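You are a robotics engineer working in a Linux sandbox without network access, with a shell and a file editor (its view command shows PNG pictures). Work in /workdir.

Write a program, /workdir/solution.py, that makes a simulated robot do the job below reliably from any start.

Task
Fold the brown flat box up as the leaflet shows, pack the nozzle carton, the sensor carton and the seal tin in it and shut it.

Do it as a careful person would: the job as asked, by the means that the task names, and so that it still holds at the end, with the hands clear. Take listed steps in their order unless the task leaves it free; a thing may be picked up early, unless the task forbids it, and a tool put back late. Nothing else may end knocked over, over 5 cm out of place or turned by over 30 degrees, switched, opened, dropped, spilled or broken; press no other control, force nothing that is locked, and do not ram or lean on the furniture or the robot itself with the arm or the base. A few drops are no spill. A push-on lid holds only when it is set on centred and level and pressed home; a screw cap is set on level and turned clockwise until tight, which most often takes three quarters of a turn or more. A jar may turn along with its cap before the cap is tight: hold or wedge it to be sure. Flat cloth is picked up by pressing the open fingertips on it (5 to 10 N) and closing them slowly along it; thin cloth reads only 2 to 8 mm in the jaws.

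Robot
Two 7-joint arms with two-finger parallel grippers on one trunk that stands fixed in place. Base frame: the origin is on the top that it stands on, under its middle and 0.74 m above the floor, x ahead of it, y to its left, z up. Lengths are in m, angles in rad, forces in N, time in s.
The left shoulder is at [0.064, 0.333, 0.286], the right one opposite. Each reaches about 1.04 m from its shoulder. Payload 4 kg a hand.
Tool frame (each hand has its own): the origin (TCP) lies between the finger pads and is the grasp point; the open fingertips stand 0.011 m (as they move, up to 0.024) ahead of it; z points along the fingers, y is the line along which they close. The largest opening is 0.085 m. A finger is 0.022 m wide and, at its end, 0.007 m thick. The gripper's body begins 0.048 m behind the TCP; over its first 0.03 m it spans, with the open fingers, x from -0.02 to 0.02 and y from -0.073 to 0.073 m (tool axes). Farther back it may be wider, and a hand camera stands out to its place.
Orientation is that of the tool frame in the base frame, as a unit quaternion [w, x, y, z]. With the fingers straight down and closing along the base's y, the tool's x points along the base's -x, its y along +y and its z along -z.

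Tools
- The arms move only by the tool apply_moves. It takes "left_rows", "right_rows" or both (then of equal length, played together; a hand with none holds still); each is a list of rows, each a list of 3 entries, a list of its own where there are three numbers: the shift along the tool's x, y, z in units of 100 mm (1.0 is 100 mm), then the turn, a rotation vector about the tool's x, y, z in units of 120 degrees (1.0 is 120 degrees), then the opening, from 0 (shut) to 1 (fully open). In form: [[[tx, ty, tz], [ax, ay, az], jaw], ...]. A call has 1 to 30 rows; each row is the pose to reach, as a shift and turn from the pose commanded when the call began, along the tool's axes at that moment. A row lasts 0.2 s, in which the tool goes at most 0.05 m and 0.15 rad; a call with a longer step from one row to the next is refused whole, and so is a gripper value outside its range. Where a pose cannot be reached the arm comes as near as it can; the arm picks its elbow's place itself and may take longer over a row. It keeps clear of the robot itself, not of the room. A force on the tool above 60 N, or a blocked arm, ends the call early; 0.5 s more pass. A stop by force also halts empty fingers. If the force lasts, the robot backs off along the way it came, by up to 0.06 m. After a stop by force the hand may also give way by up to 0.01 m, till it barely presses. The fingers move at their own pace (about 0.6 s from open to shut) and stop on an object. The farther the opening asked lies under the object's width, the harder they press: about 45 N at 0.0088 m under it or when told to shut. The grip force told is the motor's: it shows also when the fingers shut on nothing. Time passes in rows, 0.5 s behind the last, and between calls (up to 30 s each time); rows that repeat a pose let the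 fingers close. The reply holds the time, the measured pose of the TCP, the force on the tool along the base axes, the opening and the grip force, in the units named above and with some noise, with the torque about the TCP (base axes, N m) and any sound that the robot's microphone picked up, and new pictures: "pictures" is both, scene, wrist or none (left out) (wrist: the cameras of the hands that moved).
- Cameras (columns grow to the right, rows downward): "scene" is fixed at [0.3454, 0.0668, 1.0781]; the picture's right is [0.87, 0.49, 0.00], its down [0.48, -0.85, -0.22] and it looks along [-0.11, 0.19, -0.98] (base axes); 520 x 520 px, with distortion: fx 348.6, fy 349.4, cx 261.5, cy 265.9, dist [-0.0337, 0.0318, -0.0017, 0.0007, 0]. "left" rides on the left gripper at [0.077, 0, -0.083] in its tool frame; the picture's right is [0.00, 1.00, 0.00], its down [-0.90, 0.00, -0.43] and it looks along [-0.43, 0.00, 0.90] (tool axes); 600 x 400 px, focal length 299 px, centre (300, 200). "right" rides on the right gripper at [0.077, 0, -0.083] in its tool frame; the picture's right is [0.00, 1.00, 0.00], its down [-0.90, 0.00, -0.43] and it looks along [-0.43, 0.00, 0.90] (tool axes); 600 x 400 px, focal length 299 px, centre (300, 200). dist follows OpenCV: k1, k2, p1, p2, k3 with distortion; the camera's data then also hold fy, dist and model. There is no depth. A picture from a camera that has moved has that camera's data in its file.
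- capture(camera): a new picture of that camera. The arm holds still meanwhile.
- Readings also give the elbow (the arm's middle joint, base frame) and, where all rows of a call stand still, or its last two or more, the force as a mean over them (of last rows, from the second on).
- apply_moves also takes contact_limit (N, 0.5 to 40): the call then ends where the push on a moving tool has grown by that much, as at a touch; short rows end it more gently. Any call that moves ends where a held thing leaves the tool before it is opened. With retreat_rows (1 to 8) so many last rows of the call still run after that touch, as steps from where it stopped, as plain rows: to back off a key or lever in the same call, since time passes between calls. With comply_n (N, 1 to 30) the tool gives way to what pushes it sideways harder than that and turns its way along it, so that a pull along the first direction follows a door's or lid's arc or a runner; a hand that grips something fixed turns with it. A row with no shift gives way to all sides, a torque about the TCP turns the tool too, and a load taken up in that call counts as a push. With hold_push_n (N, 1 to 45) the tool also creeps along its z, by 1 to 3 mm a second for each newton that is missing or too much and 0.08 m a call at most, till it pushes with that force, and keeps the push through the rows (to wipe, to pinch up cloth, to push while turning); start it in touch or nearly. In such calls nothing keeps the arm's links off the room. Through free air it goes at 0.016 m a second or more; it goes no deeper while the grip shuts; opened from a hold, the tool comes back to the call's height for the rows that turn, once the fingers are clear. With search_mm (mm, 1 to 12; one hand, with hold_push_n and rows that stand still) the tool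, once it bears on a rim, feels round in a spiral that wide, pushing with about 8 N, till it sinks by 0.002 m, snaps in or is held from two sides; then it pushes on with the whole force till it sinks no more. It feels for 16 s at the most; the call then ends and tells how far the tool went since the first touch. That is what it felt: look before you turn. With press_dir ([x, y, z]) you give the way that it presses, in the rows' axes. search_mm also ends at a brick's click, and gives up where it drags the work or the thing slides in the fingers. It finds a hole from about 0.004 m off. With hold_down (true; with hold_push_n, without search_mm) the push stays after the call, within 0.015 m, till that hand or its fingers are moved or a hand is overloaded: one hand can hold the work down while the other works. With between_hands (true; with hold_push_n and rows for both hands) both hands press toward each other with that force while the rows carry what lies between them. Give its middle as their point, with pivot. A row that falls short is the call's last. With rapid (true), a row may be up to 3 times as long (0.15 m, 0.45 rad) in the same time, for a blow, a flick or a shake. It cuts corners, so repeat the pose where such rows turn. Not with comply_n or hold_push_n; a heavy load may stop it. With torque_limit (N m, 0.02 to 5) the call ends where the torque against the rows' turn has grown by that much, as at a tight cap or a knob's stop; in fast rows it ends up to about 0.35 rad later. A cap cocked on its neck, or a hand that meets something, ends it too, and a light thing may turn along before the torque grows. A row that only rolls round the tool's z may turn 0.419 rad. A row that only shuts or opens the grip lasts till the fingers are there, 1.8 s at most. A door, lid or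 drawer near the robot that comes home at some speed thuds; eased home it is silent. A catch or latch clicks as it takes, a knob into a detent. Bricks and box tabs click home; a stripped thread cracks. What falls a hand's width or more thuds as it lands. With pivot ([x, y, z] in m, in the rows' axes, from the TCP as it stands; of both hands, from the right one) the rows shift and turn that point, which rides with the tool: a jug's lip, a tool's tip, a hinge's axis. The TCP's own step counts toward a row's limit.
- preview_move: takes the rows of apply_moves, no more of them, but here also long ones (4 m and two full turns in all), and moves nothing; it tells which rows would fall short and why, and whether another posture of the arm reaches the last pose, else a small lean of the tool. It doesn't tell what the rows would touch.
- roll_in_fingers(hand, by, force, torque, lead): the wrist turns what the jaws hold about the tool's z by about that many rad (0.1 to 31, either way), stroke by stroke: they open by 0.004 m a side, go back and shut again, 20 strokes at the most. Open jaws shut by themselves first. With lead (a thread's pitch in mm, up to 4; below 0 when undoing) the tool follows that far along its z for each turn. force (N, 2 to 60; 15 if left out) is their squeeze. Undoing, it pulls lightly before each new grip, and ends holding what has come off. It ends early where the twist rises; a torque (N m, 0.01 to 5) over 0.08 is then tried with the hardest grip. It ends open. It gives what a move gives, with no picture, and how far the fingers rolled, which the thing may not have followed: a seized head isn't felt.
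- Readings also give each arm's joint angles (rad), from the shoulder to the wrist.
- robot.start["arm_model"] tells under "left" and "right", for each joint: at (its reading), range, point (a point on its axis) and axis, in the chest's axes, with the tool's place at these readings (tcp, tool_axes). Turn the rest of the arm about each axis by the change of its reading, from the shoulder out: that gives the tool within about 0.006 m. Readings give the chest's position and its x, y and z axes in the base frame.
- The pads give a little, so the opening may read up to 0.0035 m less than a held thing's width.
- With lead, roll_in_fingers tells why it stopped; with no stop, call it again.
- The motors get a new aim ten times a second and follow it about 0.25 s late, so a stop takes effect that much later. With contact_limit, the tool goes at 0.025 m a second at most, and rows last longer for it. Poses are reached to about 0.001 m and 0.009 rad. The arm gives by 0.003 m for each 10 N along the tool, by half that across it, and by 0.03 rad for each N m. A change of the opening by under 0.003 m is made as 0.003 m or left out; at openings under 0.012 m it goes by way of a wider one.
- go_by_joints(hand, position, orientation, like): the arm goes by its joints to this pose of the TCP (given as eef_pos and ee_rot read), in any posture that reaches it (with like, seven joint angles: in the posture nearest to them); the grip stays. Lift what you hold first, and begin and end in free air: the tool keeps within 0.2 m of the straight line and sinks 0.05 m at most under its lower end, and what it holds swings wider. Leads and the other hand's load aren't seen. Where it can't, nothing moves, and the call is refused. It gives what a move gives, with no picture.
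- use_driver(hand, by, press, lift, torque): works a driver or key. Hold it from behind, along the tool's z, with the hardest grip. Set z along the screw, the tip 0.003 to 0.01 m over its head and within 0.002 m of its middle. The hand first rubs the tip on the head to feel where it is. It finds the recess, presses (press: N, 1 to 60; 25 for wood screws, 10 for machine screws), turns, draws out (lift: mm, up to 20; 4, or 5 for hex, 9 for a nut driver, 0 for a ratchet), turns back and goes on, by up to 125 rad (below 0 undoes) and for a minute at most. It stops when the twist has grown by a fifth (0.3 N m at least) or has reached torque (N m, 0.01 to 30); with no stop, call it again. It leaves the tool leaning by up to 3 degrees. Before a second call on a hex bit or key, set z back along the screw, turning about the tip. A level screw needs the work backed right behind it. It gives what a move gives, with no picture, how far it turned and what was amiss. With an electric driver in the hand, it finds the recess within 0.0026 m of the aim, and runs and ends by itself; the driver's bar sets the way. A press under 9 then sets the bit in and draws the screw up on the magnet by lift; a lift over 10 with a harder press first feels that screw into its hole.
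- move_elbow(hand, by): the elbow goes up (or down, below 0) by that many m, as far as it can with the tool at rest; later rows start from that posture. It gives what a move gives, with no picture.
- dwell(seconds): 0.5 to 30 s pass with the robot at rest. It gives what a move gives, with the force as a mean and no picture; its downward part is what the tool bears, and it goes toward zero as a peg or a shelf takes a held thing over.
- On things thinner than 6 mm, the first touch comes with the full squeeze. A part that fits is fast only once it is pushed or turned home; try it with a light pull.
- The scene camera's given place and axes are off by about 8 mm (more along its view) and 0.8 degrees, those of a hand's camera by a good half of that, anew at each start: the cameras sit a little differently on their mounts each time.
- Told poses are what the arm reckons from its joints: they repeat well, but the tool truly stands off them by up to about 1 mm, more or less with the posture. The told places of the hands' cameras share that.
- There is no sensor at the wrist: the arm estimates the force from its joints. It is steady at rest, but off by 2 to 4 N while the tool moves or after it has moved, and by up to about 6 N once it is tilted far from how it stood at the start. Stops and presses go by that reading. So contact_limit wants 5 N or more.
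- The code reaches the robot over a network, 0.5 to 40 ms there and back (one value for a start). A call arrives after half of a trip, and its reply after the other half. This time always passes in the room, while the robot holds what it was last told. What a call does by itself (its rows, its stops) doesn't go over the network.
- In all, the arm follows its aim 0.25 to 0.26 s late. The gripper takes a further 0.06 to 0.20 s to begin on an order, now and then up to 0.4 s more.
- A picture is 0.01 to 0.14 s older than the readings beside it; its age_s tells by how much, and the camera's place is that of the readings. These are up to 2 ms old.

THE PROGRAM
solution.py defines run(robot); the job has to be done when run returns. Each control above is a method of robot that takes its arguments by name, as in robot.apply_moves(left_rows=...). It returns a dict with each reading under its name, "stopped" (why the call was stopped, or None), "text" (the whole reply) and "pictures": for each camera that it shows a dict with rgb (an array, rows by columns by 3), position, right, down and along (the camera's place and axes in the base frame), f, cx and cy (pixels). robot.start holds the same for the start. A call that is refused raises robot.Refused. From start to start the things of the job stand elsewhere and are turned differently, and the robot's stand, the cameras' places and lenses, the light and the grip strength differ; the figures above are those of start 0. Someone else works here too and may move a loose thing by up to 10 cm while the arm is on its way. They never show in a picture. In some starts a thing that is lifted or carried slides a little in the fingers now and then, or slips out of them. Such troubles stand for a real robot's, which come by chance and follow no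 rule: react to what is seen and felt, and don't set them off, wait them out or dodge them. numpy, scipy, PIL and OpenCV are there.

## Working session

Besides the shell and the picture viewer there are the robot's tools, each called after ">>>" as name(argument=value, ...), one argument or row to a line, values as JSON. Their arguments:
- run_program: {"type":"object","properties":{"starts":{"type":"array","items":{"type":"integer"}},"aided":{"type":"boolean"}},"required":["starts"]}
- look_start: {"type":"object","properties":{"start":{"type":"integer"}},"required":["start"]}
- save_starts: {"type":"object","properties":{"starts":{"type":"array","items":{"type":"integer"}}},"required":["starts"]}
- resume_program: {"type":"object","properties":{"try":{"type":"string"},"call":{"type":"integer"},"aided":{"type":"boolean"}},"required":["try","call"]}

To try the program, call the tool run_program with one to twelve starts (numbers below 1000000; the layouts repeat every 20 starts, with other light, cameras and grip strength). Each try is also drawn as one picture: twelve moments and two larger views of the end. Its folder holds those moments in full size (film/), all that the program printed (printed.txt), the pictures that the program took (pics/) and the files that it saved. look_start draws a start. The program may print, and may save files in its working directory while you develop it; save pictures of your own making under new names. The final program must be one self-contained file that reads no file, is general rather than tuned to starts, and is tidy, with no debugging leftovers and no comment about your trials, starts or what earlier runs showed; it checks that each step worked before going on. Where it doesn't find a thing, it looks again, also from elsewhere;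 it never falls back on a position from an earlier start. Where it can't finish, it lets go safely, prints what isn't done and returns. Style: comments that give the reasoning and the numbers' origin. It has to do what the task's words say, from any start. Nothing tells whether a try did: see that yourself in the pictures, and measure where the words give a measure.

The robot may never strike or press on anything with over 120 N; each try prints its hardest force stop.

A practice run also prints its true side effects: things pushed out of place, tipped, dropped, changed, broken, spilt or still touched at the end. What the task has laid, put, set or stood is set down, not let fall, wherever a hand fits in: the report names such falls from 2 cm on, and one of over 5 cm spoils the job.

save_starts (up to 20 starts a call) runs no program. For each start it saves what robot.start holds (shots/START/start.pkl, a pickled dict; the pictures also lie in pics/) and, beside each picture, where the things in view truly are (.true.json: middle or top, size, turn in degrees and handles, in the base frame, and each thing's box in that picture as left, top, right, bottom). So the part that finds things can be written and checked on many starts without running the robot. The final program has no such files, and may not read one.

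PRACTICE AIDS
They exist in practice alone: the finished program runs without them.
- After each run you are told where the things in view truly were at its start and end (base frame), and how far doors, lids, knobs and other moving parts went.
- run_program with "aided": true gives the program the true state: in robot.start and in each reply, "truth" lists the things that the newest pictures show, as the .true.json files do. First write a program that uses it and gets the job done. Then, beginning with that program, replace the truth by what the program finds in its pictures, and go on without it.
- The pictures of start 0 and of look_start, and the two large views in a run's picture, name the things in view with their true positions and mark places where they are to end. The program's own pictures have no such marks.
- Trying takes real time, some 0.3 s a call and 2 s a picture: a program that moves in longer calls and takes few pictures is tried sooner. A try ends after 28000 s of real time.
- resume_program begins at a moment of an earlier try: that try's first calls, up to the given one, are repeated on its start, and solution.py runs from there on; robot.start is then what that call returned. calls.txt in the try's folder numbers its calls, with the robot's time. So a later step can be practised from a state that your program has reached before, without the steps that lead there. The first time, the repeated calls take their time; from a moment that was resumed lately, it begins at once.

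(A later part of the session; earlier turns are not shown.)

```bash
cd /workdir; ls; ls src dev; wc -l src/*.py dev/aided.py; cat src/a_geometry.py
```

```text
dev
mk.sh
pics
runs
shots
solution.py
src
src_old1
start0
dev:
aided.py
base.py
kin0.py
lidlib.py
maps.py
ortho.py
sheet.py
t1.py
t10.py
t11.py
t12.py
t13.py
t14.py
t15.py
t16.py
t17.py
t18.py
t19.py
t2.py
t20.py
t3.py
t4.py
t5.py
t6.py
t7.py
t8.py
t9.py

src:
a_geometry.py
c_plan.py
d_job.py
  351 src/a_geometry.py
  468 src/c_plan.py
  156 src/d_job.py
  105 dev/aided.py
 1080 total
import re
from collections import namedtuple
from functools import lru_cache
from itertools import product

import cv2
import numpy as np
from scipy.optimize import least_squares
from scipy.spatial import cKDTree
from scipy.spatial.transform import Rotation

rad = np.radians
X, Y, Z = np.eye(3)


class Snag(Exception):
    """A step did not go as planned; the hands back off and it is tried again."""


class GiveUp(Exception):
    """The job cannot be finished."""


def unit(v):
    v = np.asarray(v, float)
    return v / np.maximum(np.linalg.norm(v, axis=-1, keepdims=True), 1e-12)


def rot(vector):
    return cv2.Rodrigues(np.asarray(vector, float))[0]


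def rot_vector(R):
    return Rotation.from_matrix(R).as_rotvec()


def wrap(angle):
    return (angle + np.pi) % (2 * np.pi) - np.pi


def heading(angle):
    return np.array([np.cos(angle), np.sin(angle), 0.0])


def placed(place, points):
    """Points given in the frame of a thing that lies at place = (x, y, yaw)."""
    return np.asarray(points) @ rot(Z * place[2]).T + [place[0], place[1], 0]


def unplaced(place, points):
    return (np.asarray(points) - [place[0], place[1], 0]) @ rot(Z * place[2])


def downward(camera_side, lean_x=0.0, lean_y=0.0):
    """Fingers down, the tool's x along camera_side, the wrist leant toward its x and y (degrees)."""
    x = unit(camera_side)
    return np.column_stack([x, np.cross(-Z, x), -Z]) @ rot(-Y * rad(lean_x)) @ rot(X * rad(lean_y))


# ---------------------------------------------------------------------------------------------
# The blank. Its frame has the origin under the middle of the base, +y toward the lid. The
# outline and the creases are measured from straight-down pictures of the flat blank.
# ---------------------------------------------------------------------------------------------

CARD = 0.003  # thickness; the creases turn about its middle
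Panel = namedtuple("Panel", "parent crease outward outline")


def _panels():
    def mirrored(half):
        return half + [(-x, y) for x, y in half[::-1]]

    def panel(parent, crease, outward, outline, side=1):
        flip = np.array([side, 1, 1])
        points = np.array([(x, y, 0) for x, y in outline[::side]]) / 1000 * flip + Z * CARD / 2
        return Panel(parent, np.array([*crease, 0]) / 1000 * flip + Z * CARD / 2, outward * flip, points)

    # In mm, each outline counter-clockwise.
    panels = {
        "base": panel(None, (0, 0), Y, mirrored([(86.5, -81.5), (86.5, 81.5)])),
        "front": panel("base", (0, -81.5), -Y, mirrored([(87.7, -130.7), (87.7, -81.5)])),
        "top": panel("front", (0, -130.7), -Y, mirrored([(84, -137.3), (84, -130.7)])),
        "inner": panel("top", (0, -137.3), -Y, mirrored(
            [(30.5, -186.4), (31, -189.4), (63.5, -189.4), (64, -186.4), (80.6, -186.4), (83.6, -137.3)])),
        "back": panel("base", (0, 81.5), Y, mirrored([(86.5, 81.5), (86.5, 130.7)])),
        "lid": panel("back", (0, 130.7), Y, mirrored([(83, 130.7), (83, 283.7)])),
        "flap": panel("lid", (0, 283.7), Y, mirrored([(77.5, 283.7), (66, 324.3)])),
    }
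    for side, tag in ((1, "+"), (-1, "-")):
        panels["side" + tag] = panel(
            "base", (86.5, 0), X, [(86.5, -78), (135.7, -78), (135.7, 78), (86.5, 78)], side)
        panels["front ear" + tag] = panel(
            "side" + tag, (112, -78), -Y, [(89.5, -140.3), (124, -140.3), (134, -121), (134, -78), (89.5, -78)], side)
        panels["back ear" + tag] = panel(
            "side" + tag, (112, 78), Y, [(90, 78), (134, 78), (134, 114.5), (124.3, 133.6), (90, 133.6)], side)
        panels["wing" + tag] = panel(
            "lid", (82, 207), X,
            [(82, 136), (95.3, 141), (111, 157.6), (123.3, 181), (123.3, 260.6), (82, 275.5)], side)
    return panels


PANELS = _panels()
SIGN = {"+": 1, "-": -1}


def panel_frames(angles):
    """For each panel the turn and shift that take it from the flat blank to the given folds (degrees)."""
    frames = {}
    for name, panel in PANELS.items():
        if panel.parent is None:
            frames[name] = np.eye(3), np.zeros(3)
            continue
        R, t = frames[panel.parent]
        fold = rot(np.cross(panel.outward, Z) * rad(angles.get(name, 0)))
        frames[name] = R @ fold, R @ (panel.crease - fold @ panel.crease) + t
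    return frames


def along_outline(outline, spacing):
    """Evenly spread points on a closed outline, and the direction of the outline at each."""
    points, directions = [], []
    for a, b in zip(outline, np.roll(outline, -1, axis=0)):
        count = max(1, round(np.linalg.norm(b - a) / spacing))
        points += [a + (b - a) * (i + 0.5) / count for i in range(count)]
        directions += [unit(b - a)] * count
    return np.array(points), np.array(directions)


RIMS = {name: np.vstack([along_outline(panel.outline, 0.012)[0], panel.outline]) for name, panel in PANELS.items()}


def card_points(angles, without=()):
    """Points on the rims of all panels, in the box's frame."""
    return np.vstack([RIMS[name] @ R.T + t for name, (R, t) in panel_frames(angles).items() if name not in without])


def raised(points):
    return points[points[:, 2] > 0.008]


ITEM_HEIGHT = 0.02
ITEMS = {"nozzle carton": (0.075, 0.044), "sensor carton": (0.085, 0.034), "seal tin": (0.051, 0.051)}


# ---------------------------------------------------------------------------------------------
# The robot
# ---------------------------------------------------------------------------------------------

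HANDS = ("left", "right")
OTHER = {"left": "right", "right": "left"}
SHOULDER = {"left": np.array([0.06, 0.33, 0.286]), "right": np.array([0.06, -0.33, 0.286])}
WRIST = 0.3095  # from the arm model: the wrist's axes cross this far behind the TCP
OPEN = 0.085
PAD = 0.011  # half a finger's width
FINGER = 0.007  # its thickness at the end
HIGH = 0.32  # TCP height for travel: the fingertips pass over the leaflet's top (0.265)


def tip(gap):
    """How far the fingertips stand ahead of the TCP: they swing on 57 mm links, from 0.011 to 0.024."""
    sine = gap / 2 / 0.05715 - 0.1028
    return 0.024 + 0.05715 * (np.sqrt(1 - sine ** 2) - 0.9947)


def tool_balls(gap):
    """The hand, its camera and the arm up to the wrist as balls (x, y, z, radius) in the tool frame."""
    half, end = gap / 2, tip(gap)
    balls = [(0, 0, -0.075, 0.040), (0, 0, -0.115, 0.043), (0.077, 0, -0.088, 0.031), (0.05, 0, -0.118, 0.028)]
    balls += [(0, 0, -back, 0.049) for back in (0.165, 0.215, 0.265, WRIST)]
    for s in (-1, 1):
        balls += [(0, s * (half + 0.002), end - 0.010, 0.011), (0, s * (half + 0.005), end - 0.030, 0.013),
                  (0, s * (half + 0.014), end - 0.053, 0.018), (0, s * (0.043 + 0.12 * gap), -0.062, 0.022),
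                  (0.058, s * 0.02, -0.155, 0.033)]
    return np.array(balls)


def arm_balls(hand, p, R, gap, elbow=None):
    """The whole arm as balls in the base frame. Its links are 0.421 and 0.314 long; the elbow is up, unless given."""
    balls = tool_balls(gap)
    shoulder, wrist = SHOULDER[hand], p - WRIST * R[:, 2]
    if elbow is None:
        way, span = unit(wrist - shoulder), np.linalg.norm(wrist - shoulder)
        along = (0.421 ** 2 - 0.314 ** 2 + span ** 2) / (2 * span)
        elbow = shoulder + along * way + np.sqrt(max(0.421 ** 2 - along ** 2, 0)) * unit(Z - way * way[2])
    links = np.vstack([np.linspace(wrist, elbow, 6)[1:], np.linspace(elbow, shoulder, 7)[1:]])
    return np.vstack([np.column_stack([p + balls[:, :3] @ R.T, balls[:, 3]]), np.column_stack([links, np.full(11, 0.05)])])


def ball_gap(a, b):
    return (np.linalg.norm(a[:, None, :3] - b[:, :3], axis=-1) - a[:, 3:] - b[:, 3]).min()


def to_polar(hand, p, R):
    """A pose as the arm sees it: bearing and reach of the wrist, height, lean, and roll from the bearing."""
    wrist = p - WRIST * R[:, 2] - SHOULDER[hand]
    bearing = np.arctan2(wrist[1], wrist[0])
    local = rot(-Z * bearing) @ R
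    lean = unit(np.cross(-Z, local[:, 2])) * np.arccos(np.clip(-local[2, 2], -1, 1))
    x = rot(-lean) @ local[:, 0]
    return np.array([bearing, np.hypot(wrist[0], wrist[1]), p[2], lean[0], lean[1], np.arctan2(x[1], x[0])])


def from_polar(hand, polar):
    bearing, reach, height, lean_x, lean_y, roll = polar
    R = rot(Z * bearing) @ rot([lean_x, lean_y, 0]) @ downward(heading(roll))
    p = SHOULDER[hand] + reach * heading(bearing) + WRIST * R[:, 2]
    return np.array([p[0], p[1], height]), R


class Arms:
    """Moves the hands through poses in the base frame, keeping track of what each was last told."""

    def __init__(self, robot):
        self.robot = robot
        self.reading = robot.start
        self.p, self.R, self.gap = {}, {}, {}
        self.sounds = ""
        self.batch = 30
        self.setting = 4
        for hand in HANDS:
            self.p[hand], self.R[hand] = self.measured(hand)
            self.gap[hand] = min(OPEN, self.reading[hand + "_finger_gap"])

    def measured(self, hand):
        w, x, y, z = self.reading[hand + "_ee_rot"]
        return np.array(self.reading[hand + "_eef_pos"], float), Rotation.from_quat([x, y, z, w]).as_matrix()

    def force(self, hand):
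        return np.array(self.reading[hand + "_contact_force"], float)

    def opening(self, hand):
        return self.reading[hand + "_finger_gap"]

    def rows(self, hand, poses):
        p0, R0 = self.p[hand], self.R[hand]
        return [[(R0.T @ (p - p0) / 0.1).tolist(), (rot_vector(R0.T @ R) / rad(120)).tolist(), float(gap / OPEN)]
                for p, R, gap in poses]

    def play(self, hand, poses, carrying=False, **options):
        """Goes through (p, R, gap) poses, one a row. Returns False if a contact limit ended the move."""
        while poses:
            batch, poses = poses[:self.batch], poses[self.batch:]
            self.reading = self.robot.apply_moves(**{hand + "_rows": self.rows(hand, batch)}, **options)
            self.p[hand], self.R[hand], self.gap[hand] = batch[-1]
            text, stopped = self.reading["text"], self.reading["stopped"]
            self.sounds += " ".join(re.findall(r"heard: (.*)", text))
            if not stopped and "out of reach" not in text:
                continue
            self.p[hand], self.R[hand] = self.measured(hand)
            row = re.search(r"row (\d+)", stopped or text)
            done = min(int(row.group(1)), len(batch)) if row else len(batch)
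            self.gap[hand] = batch[done - 1][2]
            if stopped and "left the tool" in stopped and not carrying:
                # Card that was only pressed on counts as held; leaving it is meant.
                rest = batch[done - 1:] + poses
                poses = self.line(hand, *rest[0], step=0.02) + rest[1:]
            elif stopped and "contact_limit" in options and "passed its limit" not in stopped:
                return False
            else:
                raise Snag(stopped or f"the {hand} hand did not reach its pose")
        return True

    def line(self, hand, p, R=None, gap=None, step=0.04, start=None):
        """Poses on a straight line, within the 0.05 m and 0.15 rad that a row may go."""
        p0, R0, gap0 = start or (self.p[hand], self.R[hand], self.gap[hand])
        turn = rot_vector(R0.T @ (R0 if R is None else R))
        count = max(1, int(np.ceil(max(np.linalg.norm(p - p0) / step, np.linalg.norm(turn) / min(0.13, 5 * step)))))
        return [(p0 + (p - p0) * f, R0 @ rot(turn * f), gap0 if gap is None else gap)
                for f in np.arange(1, count + 1) / count]

    def go(self, hand, p, R=None, gap=None, step=0.04, **options):
        return self.play(hand, self.line(hand, np.asarray(p, float), R, gap, step), **options)

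    def follow(self, hand, ways, R, **options):
        """Goes through (point, gap, step) ways with the tool's orientation fixed. A step of 0 is a pause."""
        poses = []
        for p, gap, step in ways:
            poses += self.line(hand, p, R, gap, step or 0.04, poses[-1] if poses else None)
            if not step:
                if not self.play(hand, poses, **options):
                    return False
                poses = []
                self.insist(hand)
        return self.play(hand, poses, **options)

    def insist(self, hand):
        """Makes up for the arm's give under load, about 1 mm for 2 N, so that the hand truly is where it was sent."""
        aim = self.p[hand]
        for _ in range(3):
            short = aim - self.measured(hand)[0]
            self.on_pause(hand)
            if np.linalg.norm(short) < 0.002 or np.linalg.norm(self.force(hand)) > 35:
                break
            self.go(hand, self.p[hand] + short, step=0.003)
        self.reading = self.robot.dwell(seconds=self.setting)

    def grip(self, hand, gap):
        self.play(hand, [(self.p[hand], self.R[hand], gap)])

    def rise(self, hand, **options):
        p = self.p[hand]
        if p[2] < HIGH - 0.002:
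            self.follow(hand, [(np.array([p[0], p[1], min(HIGH, p[2] + 0.03)]), None, 0.015),
                               (np.array([p[0], p[1], HIGH]), None, 0.045)], None, **options)

    def swing(self, hand, p, R, gap=None, **options):
        """Travels round the arm's own base, never rolling the camera past the shoulder, where the last joint ends.

        The robot does not keep its hands off each other, so bearing, reach and the hand's own
        turn are each timed early, evenly or late, whichever passes the other arm best."""
        a, b = to_polar(hand, self.p[hand], self.R[hand]), to_polar(hand, p, R)
        gap = self.gap[hand] if gap is None else gap
        other = OTHER[hand]
        still = arm_balls(other, self.p[other], self.R[other], self.gap[other], self.reading[other + "_elbow"])

        def poses(timing, count):
            f = np.arange(count + 1)[:, None] / count
            shares = np.hstack([f, np.minimum(2 * f, 1), np.maximum(2 * f - 1, 0)])
            return [from_polar(hand, a + (b - a) * share[[timing[0], timing[1], 0, *[timing[2]] * 3]]) for share in shares]

        best = -1, None
        for timing in product(range(3), repeat=3):
            path = poses(timing, 16)
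            room = min(ball_gap(arm_balls(hand, *pose, gap), still) for pose in path[1:-1])
            if room > best[0] + 0.002:
                best = room, timing, path
            if room > 0.03:
                break
        _, timing, path = best
        longest = max(max(np.linalg.norm(p1 - p0) / 0.046, np.linalg.norm(rot_vector(R0.T @ R1)) / 0.14)
                      for (p0, R0), (p1, R1) in zip(path, path[1:]))
        count = max(1, int(np.ceil(longest * 16)))
        self.play(hand, [(*pose, gap) for pose in poses(timing, count)[1:]], **options)

    def park(self, hand):
        """Up, and out to the arm's own side."""
        self.rise(hand)
        roll = np.clip(to_polar(hand, self.p[hand], self.R[hand])[5], -2.2, 2.2)
        p, R = from_polar(hand, [rad(10) * np.sign(SHOULDER[hand][1]), 0.33, HIGH, 0, 0, roll])
        if np.linalg.norm(p - self.p[hand]) > 0.005:
            self.swing(hand, p, R)

    def elbow_up(self, hand):
        """Takes the plain posture, with the whole arm in one upright plane."""
        polar = to_polar(hand, self.p[hand], self.R[hand])
        side = np.sign(SHOULDER[hand][1])
        x, y, z, w = Rotation.from_matrix(self.R[hand]).as_quat()
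        like = [-side * polar[0], 0.1, 0, 1.7, 0, 1.3, -side * polar[5]]
        self.reading = self.robot.go_by_joints(hand=hand, position=self.p[hand].tolist(),
                                               orientation=[float(v) for v in (w, x, y, z)],
                                               like=[float(v) for v in like])
```

```bash
cd /workdir; cat src/c_plan.py
```

```text
# ---------------------------------------------------------------------------------------------
# Strokes: what a hand does to the card, in the box's frame. Each comes in many variants (spot,
# roll, lean), since the arm bases, the mast and the leaflet leave room for only some of them.
#
# A crease yields at about 0.1 N m and springs back to about 0.6 of the farthest fold, less
# 4 degrees; it takes a few seconds to settle. So a panel that is to stand is bent to 160.
# ---------------------------------------------------------------------------------------------

Stroke = namedtuple("Stroke", "ways R cost")  # ways: (TCP, opening, step a row)

PAUSE = (0, 0, 0)  # the hand rests while the crease settles
BITE = 0.009  # the finger is sent this far past a cut edge; the arm gives, and pushes with about 12 N
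PRESS = 0.009  # a pressing hand is sent this far under the card's face, for about 20 N
AT_EDGE = 4  # so many ways of a lift lead up to the push on the edge
WALL = 0.0492  # the walls' height, from crease to crease
RIM = WALL + CARD
HOLD_GAP = 0.06  # two fingertips this far apart keep the blank from turning
REACH = 0.2022  # from the back wall's crease to the flap's, with the lid straight


def fingertip_path(crease, outward, track, R):
    """TCP ways that lead the shut fingers' lower leading corner along (out from the crease, height, step)."""
    to_tcp = -tip(0) * R[:, 2] + R[:, 0] * np.sign(R[:, 0] @ outward) * PAD + Z * FINGER * abs(R[2, 1])
    ways = []
    for out, height, step in track:
        ways.append((crease * [1, 1, 0] + outward * out + Z * height + to_tcp if step else ways[-1][0], 0.0, step))
    return ways


def edge_track(length, bite):
    """Down onto the bench beside a cut edge, and against it."""
    return [(length + 0.008, 0.07, 0.045), (length + 0.008, 0.008, 0.016), (length + 0.008, -0.0015, 0.005),
            (length - bite, -0.0015, 0.0035)]


def lift_track(length):
    """Flat card offers only its cut edge. Friction there carries it up; it falls back to about 25 degrees."""
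    track = edge_track(length, BITE)
    for a in rad([6, 12, 18, 25, 32, 40, 48, 56]):
        track.append(((length - BITE) * np.cos(a), (length - BITE / 2) * np.sin(a) - 0.001, 0.0017 if a < 0.35 else 0.0032))
    return track + [(0.8 * length, 0.5 * length, 0.008), (length + 0.006, 0.25 * length, 0.008)]


def face_track(radius, angles):
    """Where the outer face of a panel lies, that far from its crease, at these folds."""
    return [(radius * np.cos(a) + CARD / 2 * np.sin(a), radius * np.sin(a) + CARD / 2 * (1 - np.cos(a)), 0.007)
            for a in rad(angles)]


def pushes(crease, outward, spots, track, cameras=(1, -1), leans=(0, 10, -10, 20, -20)):
    """The narrow side of the fingers leads: it is flat right down to the bench, which their back is not."""
    along = np.abs(np.cross(outward, Z))
    strokes = []
    for spot, camera, lean in product(spots, cameras, leans):
        R = downward(outward * camera, 0, lean)
        strokes.append(Stroke(fingertip_path(crease + along * spot, outward, track, R), R, 0.0003 * abs(lean) + 0.03 * abs(spot)))
    return strokes


def flap_strokes(name, length, spots, until, flat):
    """Takes a panel's edge well up the finger, bends it to until, and follows it back so that it doesn't flick."""
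    over = list(np.linspace(90, until, 8))
    track = (lift_track(length) if flat else [(length + 0.006, 0.07, 0.045)]) + [(length + 0.006, 0.003, 0.012)]
    track += [(length * np.cos(a) + CARD / 2, length * (np.sin(a) - 0.27), 0.007) for a in rad([20, 35, 50, 65, 78])]
    track += face_track(0.73 * length, over) + [PAUSE] + face_track(0.73 * length, over[-2::-2] + [80])
    track += [(track[-1][0] + 0.01, 0.07, 0.015), (track[0][0], 0.07, 0.03)]
    return pushes(PANELS[name].crease, PANELS[name].outward, spots, track)


def front_strokes(side):
    """A push on the far edge would buckle the creases beyond the front wall, so they are lifted by a side edge."""
    strokes = pushes(-Y * 0.170, side * X, [0], edge_track(0.0816, 0.007))
    for ways, _, _ in strokes:
        start, at_edge = ways[0][0], ways[-1][0]
        ways += [(at_edge + 0.092 * np.array([0, 1 - np.cos(a), np.sin(a)]), 0.0, 0.003 + a / 200)
                 for a in rad([4, 10, 18, 26, 34, 42, 50, 58, 48, 38, 30])]
        ways += [(ways[-1][0] + side * X * 0.015, 0.0, 0.008), (start, 0.0, 0.03)]
    return strokes


def on_face(angles, name, radius):
    """The y and z of a point on a panel's outer face, that far from its crease."""
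    R, t = panel_frames(angles)[name]
    return (R @ (PANELS[name].crease + PANELS[name].outward * radius - Z * CARD / 2) + t)[1:]


def jaw_strokes(spots, track, leans=(0, 10, -10, 20, -20)):
    """The fingers close along the box's y; the track gives (middle of the jaws, height of their ends, opening, step)."""
    strokes = []
    for spot, camera, lean in product(spots, (X, -X), leans):
        R = downward(camera, lean)
        ways = [(np.array([spot, y, z + PAD * abs(R[2, 0])]) - tip(gap) * R[:, 2], gap, step) for y, z, gap, step in track]
        strokes.append(Stroke(ways, R, 0.0003 * abs(lean) + 0.03 * abs(spot)))
    return strokes


def roll_strokes(front, top, inner):
    """One finger stands the front wall up and lays the inner wall over the ears; then both pinch it home.

    All creases yield at about the same torque. The front wall's has the longest lever and folds
    first, as long as the finger rises faster than the far edge; then the wall top's, till it lies
    on the ears; then the inner wall's."""
    top, inner = max(top, 7), max(inner, 6)
    states = [(f, top, inner) for f in np.linspace(front - 12, 90, 9)]
    bends = [b for b in (30, 50, 70, 85, 100, 115, 130, 142, 152) if b > top + inner]
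    states += [(90, min(b - max(inner, 12), 97), max(b - 97, inner, 12)) for b in bends]
    track = []
    for state in states:
        slope, angles = sum(state), dict(zip(("front", "top", "inner"), state))
        y, z = on_face(angles, "inner", np.interp(slope, [120, 180, 181], [0.033, 0.042, 0.035]))
        if slope < 90:
            y, z = on_face(angles, "inner", WALL) - [0, 0.016]
        # Past the level it is the pad that pushes, no longer the finger's back; the outer finger closes in.
        pad = y - FINGER * (slope <= 180)
        gap = 0.06 if slope < 185 else pad + 0.083 + np.interp(slope, [190, 240], [0.012, 0.002])
        track.append((pad - gap / 2, z, gap, 0.006))
    (y, z, gap, _), (_, low, _, _) = track[0], track[-1]
    track = [(y - 0.004, 0.115, gap, 0.045), (y - 0.004, z, gap, 0.02)] + track[1:]
    track += [(-0.0845 + gap / 2, low, gap, 0.003) for gap in (0.022, 0.018, 0.014)]
    track += [(-0.0782, low - 0.002, gap, 0.003) for gap in (0.0, 0.0, 0.035)] + [(-0.0782, 0.11, 0.035, 0.02)]
    return jaw_strokes((0, -0.04, 0.04), track)


def ear_strokes(name, until):
    """The inner finger walks the ear round and crimps it against the side wall, which the outer finger backs."""
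    side, outward = SIGN[name[-1]] * X, PANELS[name].outward
    crease = side * 0.0865 + outward * 0.078 + Z * 0.022
    strokes = []
    for camera, lean_x, lean_y in product((Y, -Y), (0, 12, -12, 22, -22), (0, 10, -10, 18, -18)):
        R = downward(camera, lean_x, lean_y)
        across = R[:, 1] * np.sign(R[:, 1] @ side)
        # The corners of a pad, at the finger's end and level with the wall's upper edge.
        pad = np.array([x * R[:, 0] - up * R[:, 2] for x, up in product((-PAD, PAD), (0, 0.027))])
        finger = np.vstack([pad, pad - across * FINGER])
        round_ = []
        for a in rad(np.linspace(until, -55, 19)):  # folding the side wall over has bent the ear outward
            ear, face = outward * np.cos(a) - side * np.sin(a), side * np.cos(a) + outward * np.sin(a)
            inner = 0.039 * ear + (CARD / 2 - (finger @ face).min()) * face
            slack = np.interp(a, rad([100, 140]), [0.009, 0])  # the outer finger has to pass the wall's end first
            gap = max(0.014, (CARD / 2 + slack - inner @ side - (pad @ side).min()) / (across @ side))
            round_.append((crease + inner + across * gap / 2 - tip(gap) * R[:, 2], gap, 0.009))
        (first, gap, _), (crimp, narrow, _), (last, wide, _) = round_[-1], round_[0], round_[7]
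        above = Z * 0.06
        ways = [(first + above, gap, 0.04), (first, gap, 0.012), *round_[-2::-1], (crimp, narrow, 0), *round_[1:8],
                (last + above, wide, 0.015), (first + above, gap, 0.03)]
        strokes.append(Stroke(ways, R, 0.0002 * abs(lean_x) + 0.0003 * abs(lean_y)))
    return strokes


def back_strokes():
    """Pushed while it lies flat, the lid would fold instead of the back wall. Drawn up by the flap, it stays straight."""
    def arc(angles, gap, step):
        return [(0.0815 + (REACH + 0.002) * np.cos(a), 0.018 + (REACH + 0.002) * np.sin(a), gap, step) for a in rad(angles)]

    track = [(0.0835 + REACH, 0.08, 0.06, 0.045)] + arc([0], 0.06, 0.015) + arc([0, 0, *range(5, 66, 10)], 0.0, 0.011)
    track += arc([65], 0.0, 0) + arc([55, 43, 31], 0.0, 0.014) + arc([31], 0.04, 0.014)
    return jaw_strokes((0, -0.03, 0.03), track + [(track[-1][0], 0.17, 0.04, 0.02)], (0, 12, -12, 22, -22, 30, -30))


def lid_track(angles, step):
    """On the lid's outer face, drawing back from its edge as it comes down, to leave room for the other hand."""
    return [(*on_face({"back": 90, "lid": a}, "lid", np.interp(a, [12, 55], [0.125, 0.08])), step) for a in angles]


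# The far edge rests 0.024 up the finger while the back wall rises. At 50 degrees the lid no longer
# shoves the box; at 68 the flap swings free over the wall top; at 83 it is well inside.
SWEEP = [(0.30, 0.14, 0.045), (0.30, 0.036, 0.03)]
SWEEP += [(0.0815 + REACH * np.cos(a), REACH * np.sin(a) - 0.024, 0.011) for a in rad(range(20, 91, 10))]
LID_STAGES = [SWEEP + lid_track([12, 22, 32, 41, 50], 0.008), lid_track([60, 68], 0.005), lid_track([75, 83], 0.003),
              lid_track([87, 91], 0.003), [(0.0, 0.12, 0.012)]]
TUCK_LEAN = 22  # the other hand leans out this far, clear of the flap's edge
ON_WALL = (-0.077, RIM + 0.006 * np.tan(rad(TUCK_LEAN)))  # its fingers' end rests on the wall's outer edge


def tuck_track():
    """The side of the fingers folds the flap in by its edge, which stays 0.009 up them."""
    edges = [on_face({"back": 90, "lid": 67, "flap": f}, "flap", 0.0406) for f in (50, 60, 70, 80, 90, 98, 103)]
    return [(y + 0.009 * np.tan(rad(TUCK_LEAN)), max(z - 0.009, 0.0595), 0.004) for y, z in edges]


def wall_holds():
    """Shut fingers pressed on the wall top from outside."""
    y, z = ON_WALL
    track = [(-y, z + 0.06, 0.045), (-y, z + 0.005, 0.015), (-y, z - PRESS, 0.004)]
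    strokes = []
    for spot, lean in product((0, -0.035, 0.035), (0, 12, -12, 22, -22)):
        R = downward(-Y, TUCK_LEAN, lean)
        strokes.append(Stroke(fingertip_path(X * spot, -Y, track, R), R, 0.0002 * abs(lean) + 0.05 * abs(spot)))
    return strokes


def holds(x_range, y_range, obstacles, rows=4):
    """Both fingertips pressed on the card within these bounds, clear of the card that stands or will rise."""
    tree, balls = cKDTree(obstacles), tool_balls(HOLD_GAP)
    strokes = []
    for roll, lean in product(rad(np.arange(0, 360, 45)), (0, 12, -12, 24, -24)):
        R = downward(heading(roll), lean)
        spread = np.abs(R[:2, 1]) * (HOLD_GAP + FINGER) / 2
        for x, y in product(np.linspace(x_range[0] + spread[0], x_range[1] - spread[0], 4),
                            np.linspace(y_range[0] + spread[1], y_range[1] - spread[1], rows)):
            p = np.array([x, y, CARD + PAD * abs(R[2, 0])]) - tip(HOLD_GAP) * R[:, 2]
            column = np.vstack([p + Z * up + balls[:, :3] @ R.T for up in (0, 0.02, 0.04)])
            if (tree.query(column)[0] - np.tile(balls[:, 3], 3)).min() > 0.005:
                ways = [(p + Z * 0.06, HOLD_GAP, 0.045), (p + Z * 0.005, HOLD_GAP, 0.015), (p - Z * PRESS, HOLD_GAP, 0.004)]
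                strokes.append(Stroke(ways, R, 0.0002 * abs(lean)))
    return strokes


def swept(angles, name, folds):
    """The card that stands, and the room that one panel passes through."""
    return raised(np.vstack([card_points({**angles, name: fold}) for fold in folds]))


# ---------------------------------------------------------------------------------------------
# Choosing among the variants. A margin is the least room left, in m.
# ---------------------------------------------------------------------------------------------

ROOMY = 0.02  # more room than this counts for nothing


class Room:
    """What stands on the bench besides the box."""

    def __init__(self):
        self.leaflet = None  # middle of its front edge, and the way in which it leans back
        self.bench = None  # x from, x to, y from, y to
        self.items = {}  # name: place

    def on_bench(self, points):
        """How far the points lie inside the bench's edges."""
        x0, x1, y0, y1 = self.bench
        return np.minimum(points[..., :2] - [x0, y0], [x1, y1] - points[..., :2]).min(axis=-1)

    @staticmethod
    def robot_distance(points):
        """To the arm bases and the mast, which leans back by 1 in 4; all are about 0.1 across."""
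        x, y, z = np.moveaxis(points, -1, 0)
        bases = np.maximum(np.hypot(x - 0.06, np.abs(y) - 0.33), z - 0.3)
        return np.minimum(bases, np.hypot(x + 0.25 * z, y)) - 0.05

    def leaflet_distance(self, points):
        """It is 0.42 wide, 0.193 deep and 0.265 tall, and its face slopes back by 0.52 in 1."""
        depth, across, z = np.moveaxis(unplaced(self.leaflet, points), -1, 0)
        return np.maximum.reduce([np.abs(across) - 0.21, (0.52 * z - depth) / 1.127, z - 0.265, depth - 0.193])

    def item_distance(self, points, name):
        local = np.abs(unplaced(self.items[name], points)) - [*np.array(ITEMS[name]) / 2, ITEM_HEIGHT]
        return local.max(axis=-1)

    def hand_distance(self, points, items):
        # The robot's own guard keeps 0.008 more. The pegboard stands beyond the limits in x, before or behind.
        x = points[..., 0]
        return np.minimum.reduce([self.robot_distance(points) - 0.008, self.leaflet_distance(points), 0.56 - x, x + 0.27]
                                 + [self.item_distance(points, name) for name in items])

    def card_margin(self, points, place, items=()):
        """Flat card slips under the rims of the arm bases and the mast; standing card does not."""
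        points = placed(place, points)
        margins = [self.robot_distance(raised(points)).min(initial=1), self.leaflet_distance(points).min(),
                   self.on_bench(placed(place, PANELS["base"].outline)).min() + OVERHANG]
        return min(margins + [self.item_distance(points, name).min() for name in items])


OVERHANG = 0.03  # the base may stand out over the bench's edge by a sixth of its width


def hand_balls(p, R, gap):
    balls = tool_balls(gap)
    return np.column_stack([p + balls[:, :3] @ R.T, balls[:, 3]])


class Variants:
    """The variants of a stroke, with the room that each takes up on its way, and down and up from travel height."""

    def __init__(self, strokes):
        self.strokes = strokes
        self.cost = np.array([s.cost for s in strokes])
        self.camera = np.array([s.R[:, 0] for s in strokes])
        self.spot = np.array([s.ways[len(s.ways) // 2][0] for s in strokes])
        telling = self._telling(strokes[0].ways)
        balls, wrists = [], []
        for ways, R, _ in strokes:
            poses = [ways[i][:2] for i in telling]
            ends = [ways[0]] + [ways[-1]] * (len(ways) > 3)
            poses += [(np.array([p[0], p[1], z]), gap) for p, gap, _ in ends for z in (0.16, 0.24, HIGH)]
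            balls.append(np.vstack([hand_balls(p, R, gap) for p, gap in poses]))
            wrists.append([p - WRIST * R[:, 2] for p, _ in poses])
        self.balls, self.wrists = np.array(balls), np.array(wrists)

    @staticmethod
    def _telling(ways):
        chosen = [0]
        for i, (p, _, _) in enumerate(ways):
            if min(np.linalg.norm(p - ways[j][0]) for j in chosen) > 0.025:
                chosen.append(i)
        lowest = int(np.argmin([p[2] for p, _, _ in ways]))
        return sorted({*chosen, lowest})

    def margins(self, hand, place, room, items=()):
        reach = reach_margin(hand, placed(place, self.wrists), (self.camera @ rot(Z * place[2]).T)[:, None])
        margin = np.minimum(reach.min(axis=1), ROOMY)
        able = margin > 0
        balls = self.balls[able]
        clear = room.hand_distance(placed(place, balls[..., :3]), items) - balls[..., 3]
        margin[able] = np.minimum(margin[able], clear.min(axis=1, initial=1))
        return margin


def reach_margin(hand, wrist, camera):
    """The elbow folds till the wrist is 0.245 from the shoulder; the last joint ends with the camera toward it."""
    arm = wrist - SHOULDER[hand]
    facing = (unit(arm[..., :2]) * unit(camera[..., :2])).sum(axis=-1)
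    return np.minimum.reduce([(np.hypot(arm[..., 0], arm[..., 1]) - 0.24) / 2, (0.72 - np.linalg.norm(arm, axis=-1)) / 2,
                              (facing + 0.9) / 10])


def to_segment(points, start, ends):
    """Distances on the bench plan from points (j, n, 2) to the segments from start to ends (k, 2), least over n."""
    way = ends - start
    offset = points - start
    along = np.clip(offset @ way.T / (way ** 2).sum(-1), 0, 1)
    return np.linalg.norm(offset[:, :, None] - along[..., None] * way, axis=-1).min(axis=1)


Plan = namedtuple("Plan", "score hand stroke hold choice")
NO_PLAN = Plan(-1, None, None, None, None)


def plan_alone(variants, places, room, items=(), hands=HANDS):
    """The best hand and variant for a stroke that has to fit at all these places."""
    best = NO_PLAN
    for hand in hands:
        margin = np.min([variants.margins(hand, place, room, items) for place in places], axis=0)
        score = np.where(margin > 0.002, margin - variants.cost, -1)
        if score.max() > best.score:
            best = Plan(score.max(), hand, variants.strokes[score.argmax()], None, score.argmax())
    return best


class Fold:
    """A stroke of one hand while the other holds the box down. A lift gives the outward side of the edge it pushes."""

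    def __init__(self, strokes, holding, card, edge=None, lever_limit=0.04):
        self.work, self.hold, self.card, self.edge = Variants(strokes), Variants(holding), card, edge
        still = self.hold.balls[:, :len(tool_balls(0)) * 2]
        self.apart = np.array([self._apart(balls, still) for balls in self.work.balls])
        self.cost = self.work.cost[:, None] + self.hold.cost
        self.pressed = np.array([[p + R @ [0, side * gap / 2, tip(gap)] for side in (1, -1)]
                                 for (*_, (p, gap, _)), R, _ in holding])
        if edge is not None:
            self.feet = np.array([s.ways[AT_EDGE - 2][0] + tip(0) * s.R[:, 2] for s in strokes])
            # A push that passes the holding fingers far off would turn the blank under them.
            lever = np.abs((self.feet[:, None] - self.pressed.mean(axis=1)) @ np.cross(edge, Z))
            self.cost = self.cost + 0.05 * lever + np.maximum(lever - lever_limit, 0)

    @staticmethod
    def _apart(moving, still):
        moving = moving[moving[:, 3] > 0.015]
        still = still[:, still[0, :, 3] > 0.015]
        square = (still[..., :3] ** 2).sum(-1)[..., None] + (moving[:, :3] ** 2).sum(-1) - 2 * still[..., :3] @ moving[:, :3].T
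        return (np.sqrt(np.maximum(square, 0)) - still[..., 3:] - moving[:, 3]).min(axis=(1, 2))

    def plan(self, place, room, items=()):
        best = NO_PLAN
        if room.card_margin(self.card, place, items) < 0.002:
            return best
        for hand in HANDS:
            other = OTHER[hand]
            work = self.work.margins(hand, place, room, items)
            if self.edge is not None:
                # The fingertip presses on the bench. Just off the bench it would catch on that edge, not the card's.
                inside = room.on_bench(placed(place, self.feet))
                work[(inside < -0.004) & (inside > -0.036)] = -1
            j = np.flatnonzero(work > 0)
            if not len(j):
                continue
            hold = self.hold.margins(other, place, room, items)
            k = np.flatnonzero((hold > 0) & (room.on_bench(placed(place, self.pressed)).min(axis=1) > 0.004))
            if not len(k):
                continue
            # The forearms run from the wrists toward their bases, and may neither cross nor pass the other wrist.
            moving = placed(place, self.work.wrists[j])[..., :2]
            still = placed(place, self.hold.wrists[k, 0])[:, :2]
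            forearms = np.minimum(to_segment(moving, SHOULDER[other][:2], still),
                                  to_segment(still[:, None], SHOULDER[hand][:2], moving[:, 0]).T) - 0.115
            forearms[np.sign(SHOULDER[hand][1]) * (moving[:, :1, 1] - still[:, 1]) < -0.09] = -1
            margin = np.minimum.reduce([self.apart[np.ix_(j, k)], forearms, np.minimum(work[j, None], hold[k])])
            score = np.where(margin > 0, margin - self.cost[np.ix_(j, k)], -1)
            a, b = np.unravel_index(np.argmax(score), score.shape)
            if score[a, b] > best.score:
                best = Plan(score[a, b], hand, self.work.strokes[j[a]], self.hold.strokes[k[b]], (j[a], k[b]))
        return best

    def distrust(self, plan):
        """A stroke that has failed is next tried in another variant, if there is one."""
        self.cost[plan.choice[0]] += 0.006
        self.cost[:, plan.choice[1]] += 0.006


BASE = (-0.072, 0.072), (-0.066, 0.066)  # where fingertips are well on the base
LID = (-0.068, 0.068), (0.145, 0.27)
SIDES = ("side+", "side-")
EARS = ("front ear+", "front ear-", "back ear+", "back ear-")
FRONT_EDGES = ("front+", "front-")
WINGS = ("wing+", "wing-")
WALLS_UP = dict.fromkeys(SIDES, 86)
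EARS_IN = {**WALLS_UP, **dict.fromkeys(EARS, 85)}
TRAY = {**EARS_IN, **dict.fromkeys(SIDES + ("front", "top", "inner"), 90)}
READY = {**TRAY, **dict.fromkeys(WINGS, 93), "flap": 60}


@lru_cache(None)
def fold_for(name, flat=True):
    """The fold that brings this panel up, whichever of its fellows stand already."""
    outward = PANELS[name].outward if name in PANELS else None
    edge = outward if flat else None
    if name in SIDES:
        strokes = flap_strokes(name, WALL, (0, -0.03, 0.03, -0.06, 0.06), 162, flat)
        holding = holds(*BASE, swept(WALLS_UP, name, range(15, 165, 15)))
        return Fold(strokes, holding, swept({}, name, range(15, 165, 15)), edge)
    if name in EARS:
        holding = holds(BASE[0], sorted(outward[1] * np.array([0.06, -0.18])), swept(EARS_IN, name, range(0, 180, 15)), 6)
        return Fold(ear_strokes(name, 165), holding, swept(WALLS_UP, name, (-30, 0, 30, 60)))
    if name in FRONT_EDGES:
        card = swept(EARS_IN, "front", range(15, 75, 10))
        return Fold(front_strokes(SIGN[name[-1]]), holds(*BASE, card, 5), card, SIGN[name[-1]] * X, 0.125)
    if name == "back":
        return Fold(back_strokes(), wall_holds(), swept(READY, "back", range(0, 70, 8)))
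    if name == "lid":
        strokes = pushes(np.zeros(3), Y, (0, -0.035, 0.035), sum(LID_STAGES, []), [1], (0, 12, -12, 22, -22, 30, -30))
        return Fold(strokes, wall_holds(), swept(READY, "back", range(20, 95, 8)))
    if name == "flap":
        # The flap must stay springy: its push on the front wall is all that keeps the lid shut.
        strokes = flap_strokes(name, 0.0406, (0, -0.025, 0.025, -0.05, 0.05), 118, flat)
    else:
        strokes = flap_strokes(name, 0.0413, (0.014, -0.012, 0.04), 164, flat)
    holding = holds(*LID, swept(READY, name, range(15, 180, 15)))
    return Fold(strokes, holding, swept(TRAY, name, range(15, 105, 15)), edge)


@lru_cache(None)
def roll_for(front, top, inner):
    card = np.vstack([swept(EARS_IN, "front", range(30, 105, 15)), swept({**EARS_IN, "front": 90}, "top", range(30, 180, 30))])
    return Fold(roll_strokes(front, top, inner), holds(BASE[0], (0, 0.115), card, 5), card)


@lru_cache(None)
def seats():
    """Shut fingers pressed on the wall top, to click its tabs into the base."""
    track = [(-0.0775, RIM + 0.06, 0.0, 0.045), (-0.0775, RIM + 0.006, 0.0, 0.015), (-0.0775, RIM - 0.005, 0.0, 0.003)]
    return Variants(jaw_strokes((0, -0.03, 0.03), track))


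@lru_cache(None)
def pinches(name):
    """Grips on a standing side wall, by which the box is slid."""
    strokes = []
    for spot, side, lean in product((0, -0.04, 0.04), (1, -1), (0, 15, -15, 30, -30)):
        R = downward(Y * side, lean)
        p = np.array([SIGN[name[-1]] * 0.0865, spot, 0.026 + PAD * abs(R[2, 0])]) - tip(0) * R[:, 2]
        strokes.append(Stroke([(p + Z * 0.06, 0.05, 0.04), (p, 0.05, 0.012)], R, 0.0002 * abs(lean) + 0.05 * abs(spot)))
    return Variants(strokes)


def between(a, b, fraction):
    return np.array(a) + fraction * np.array([b[0] - a[0], b[1] - a[1], wrap(b[2] - a[2])])
```

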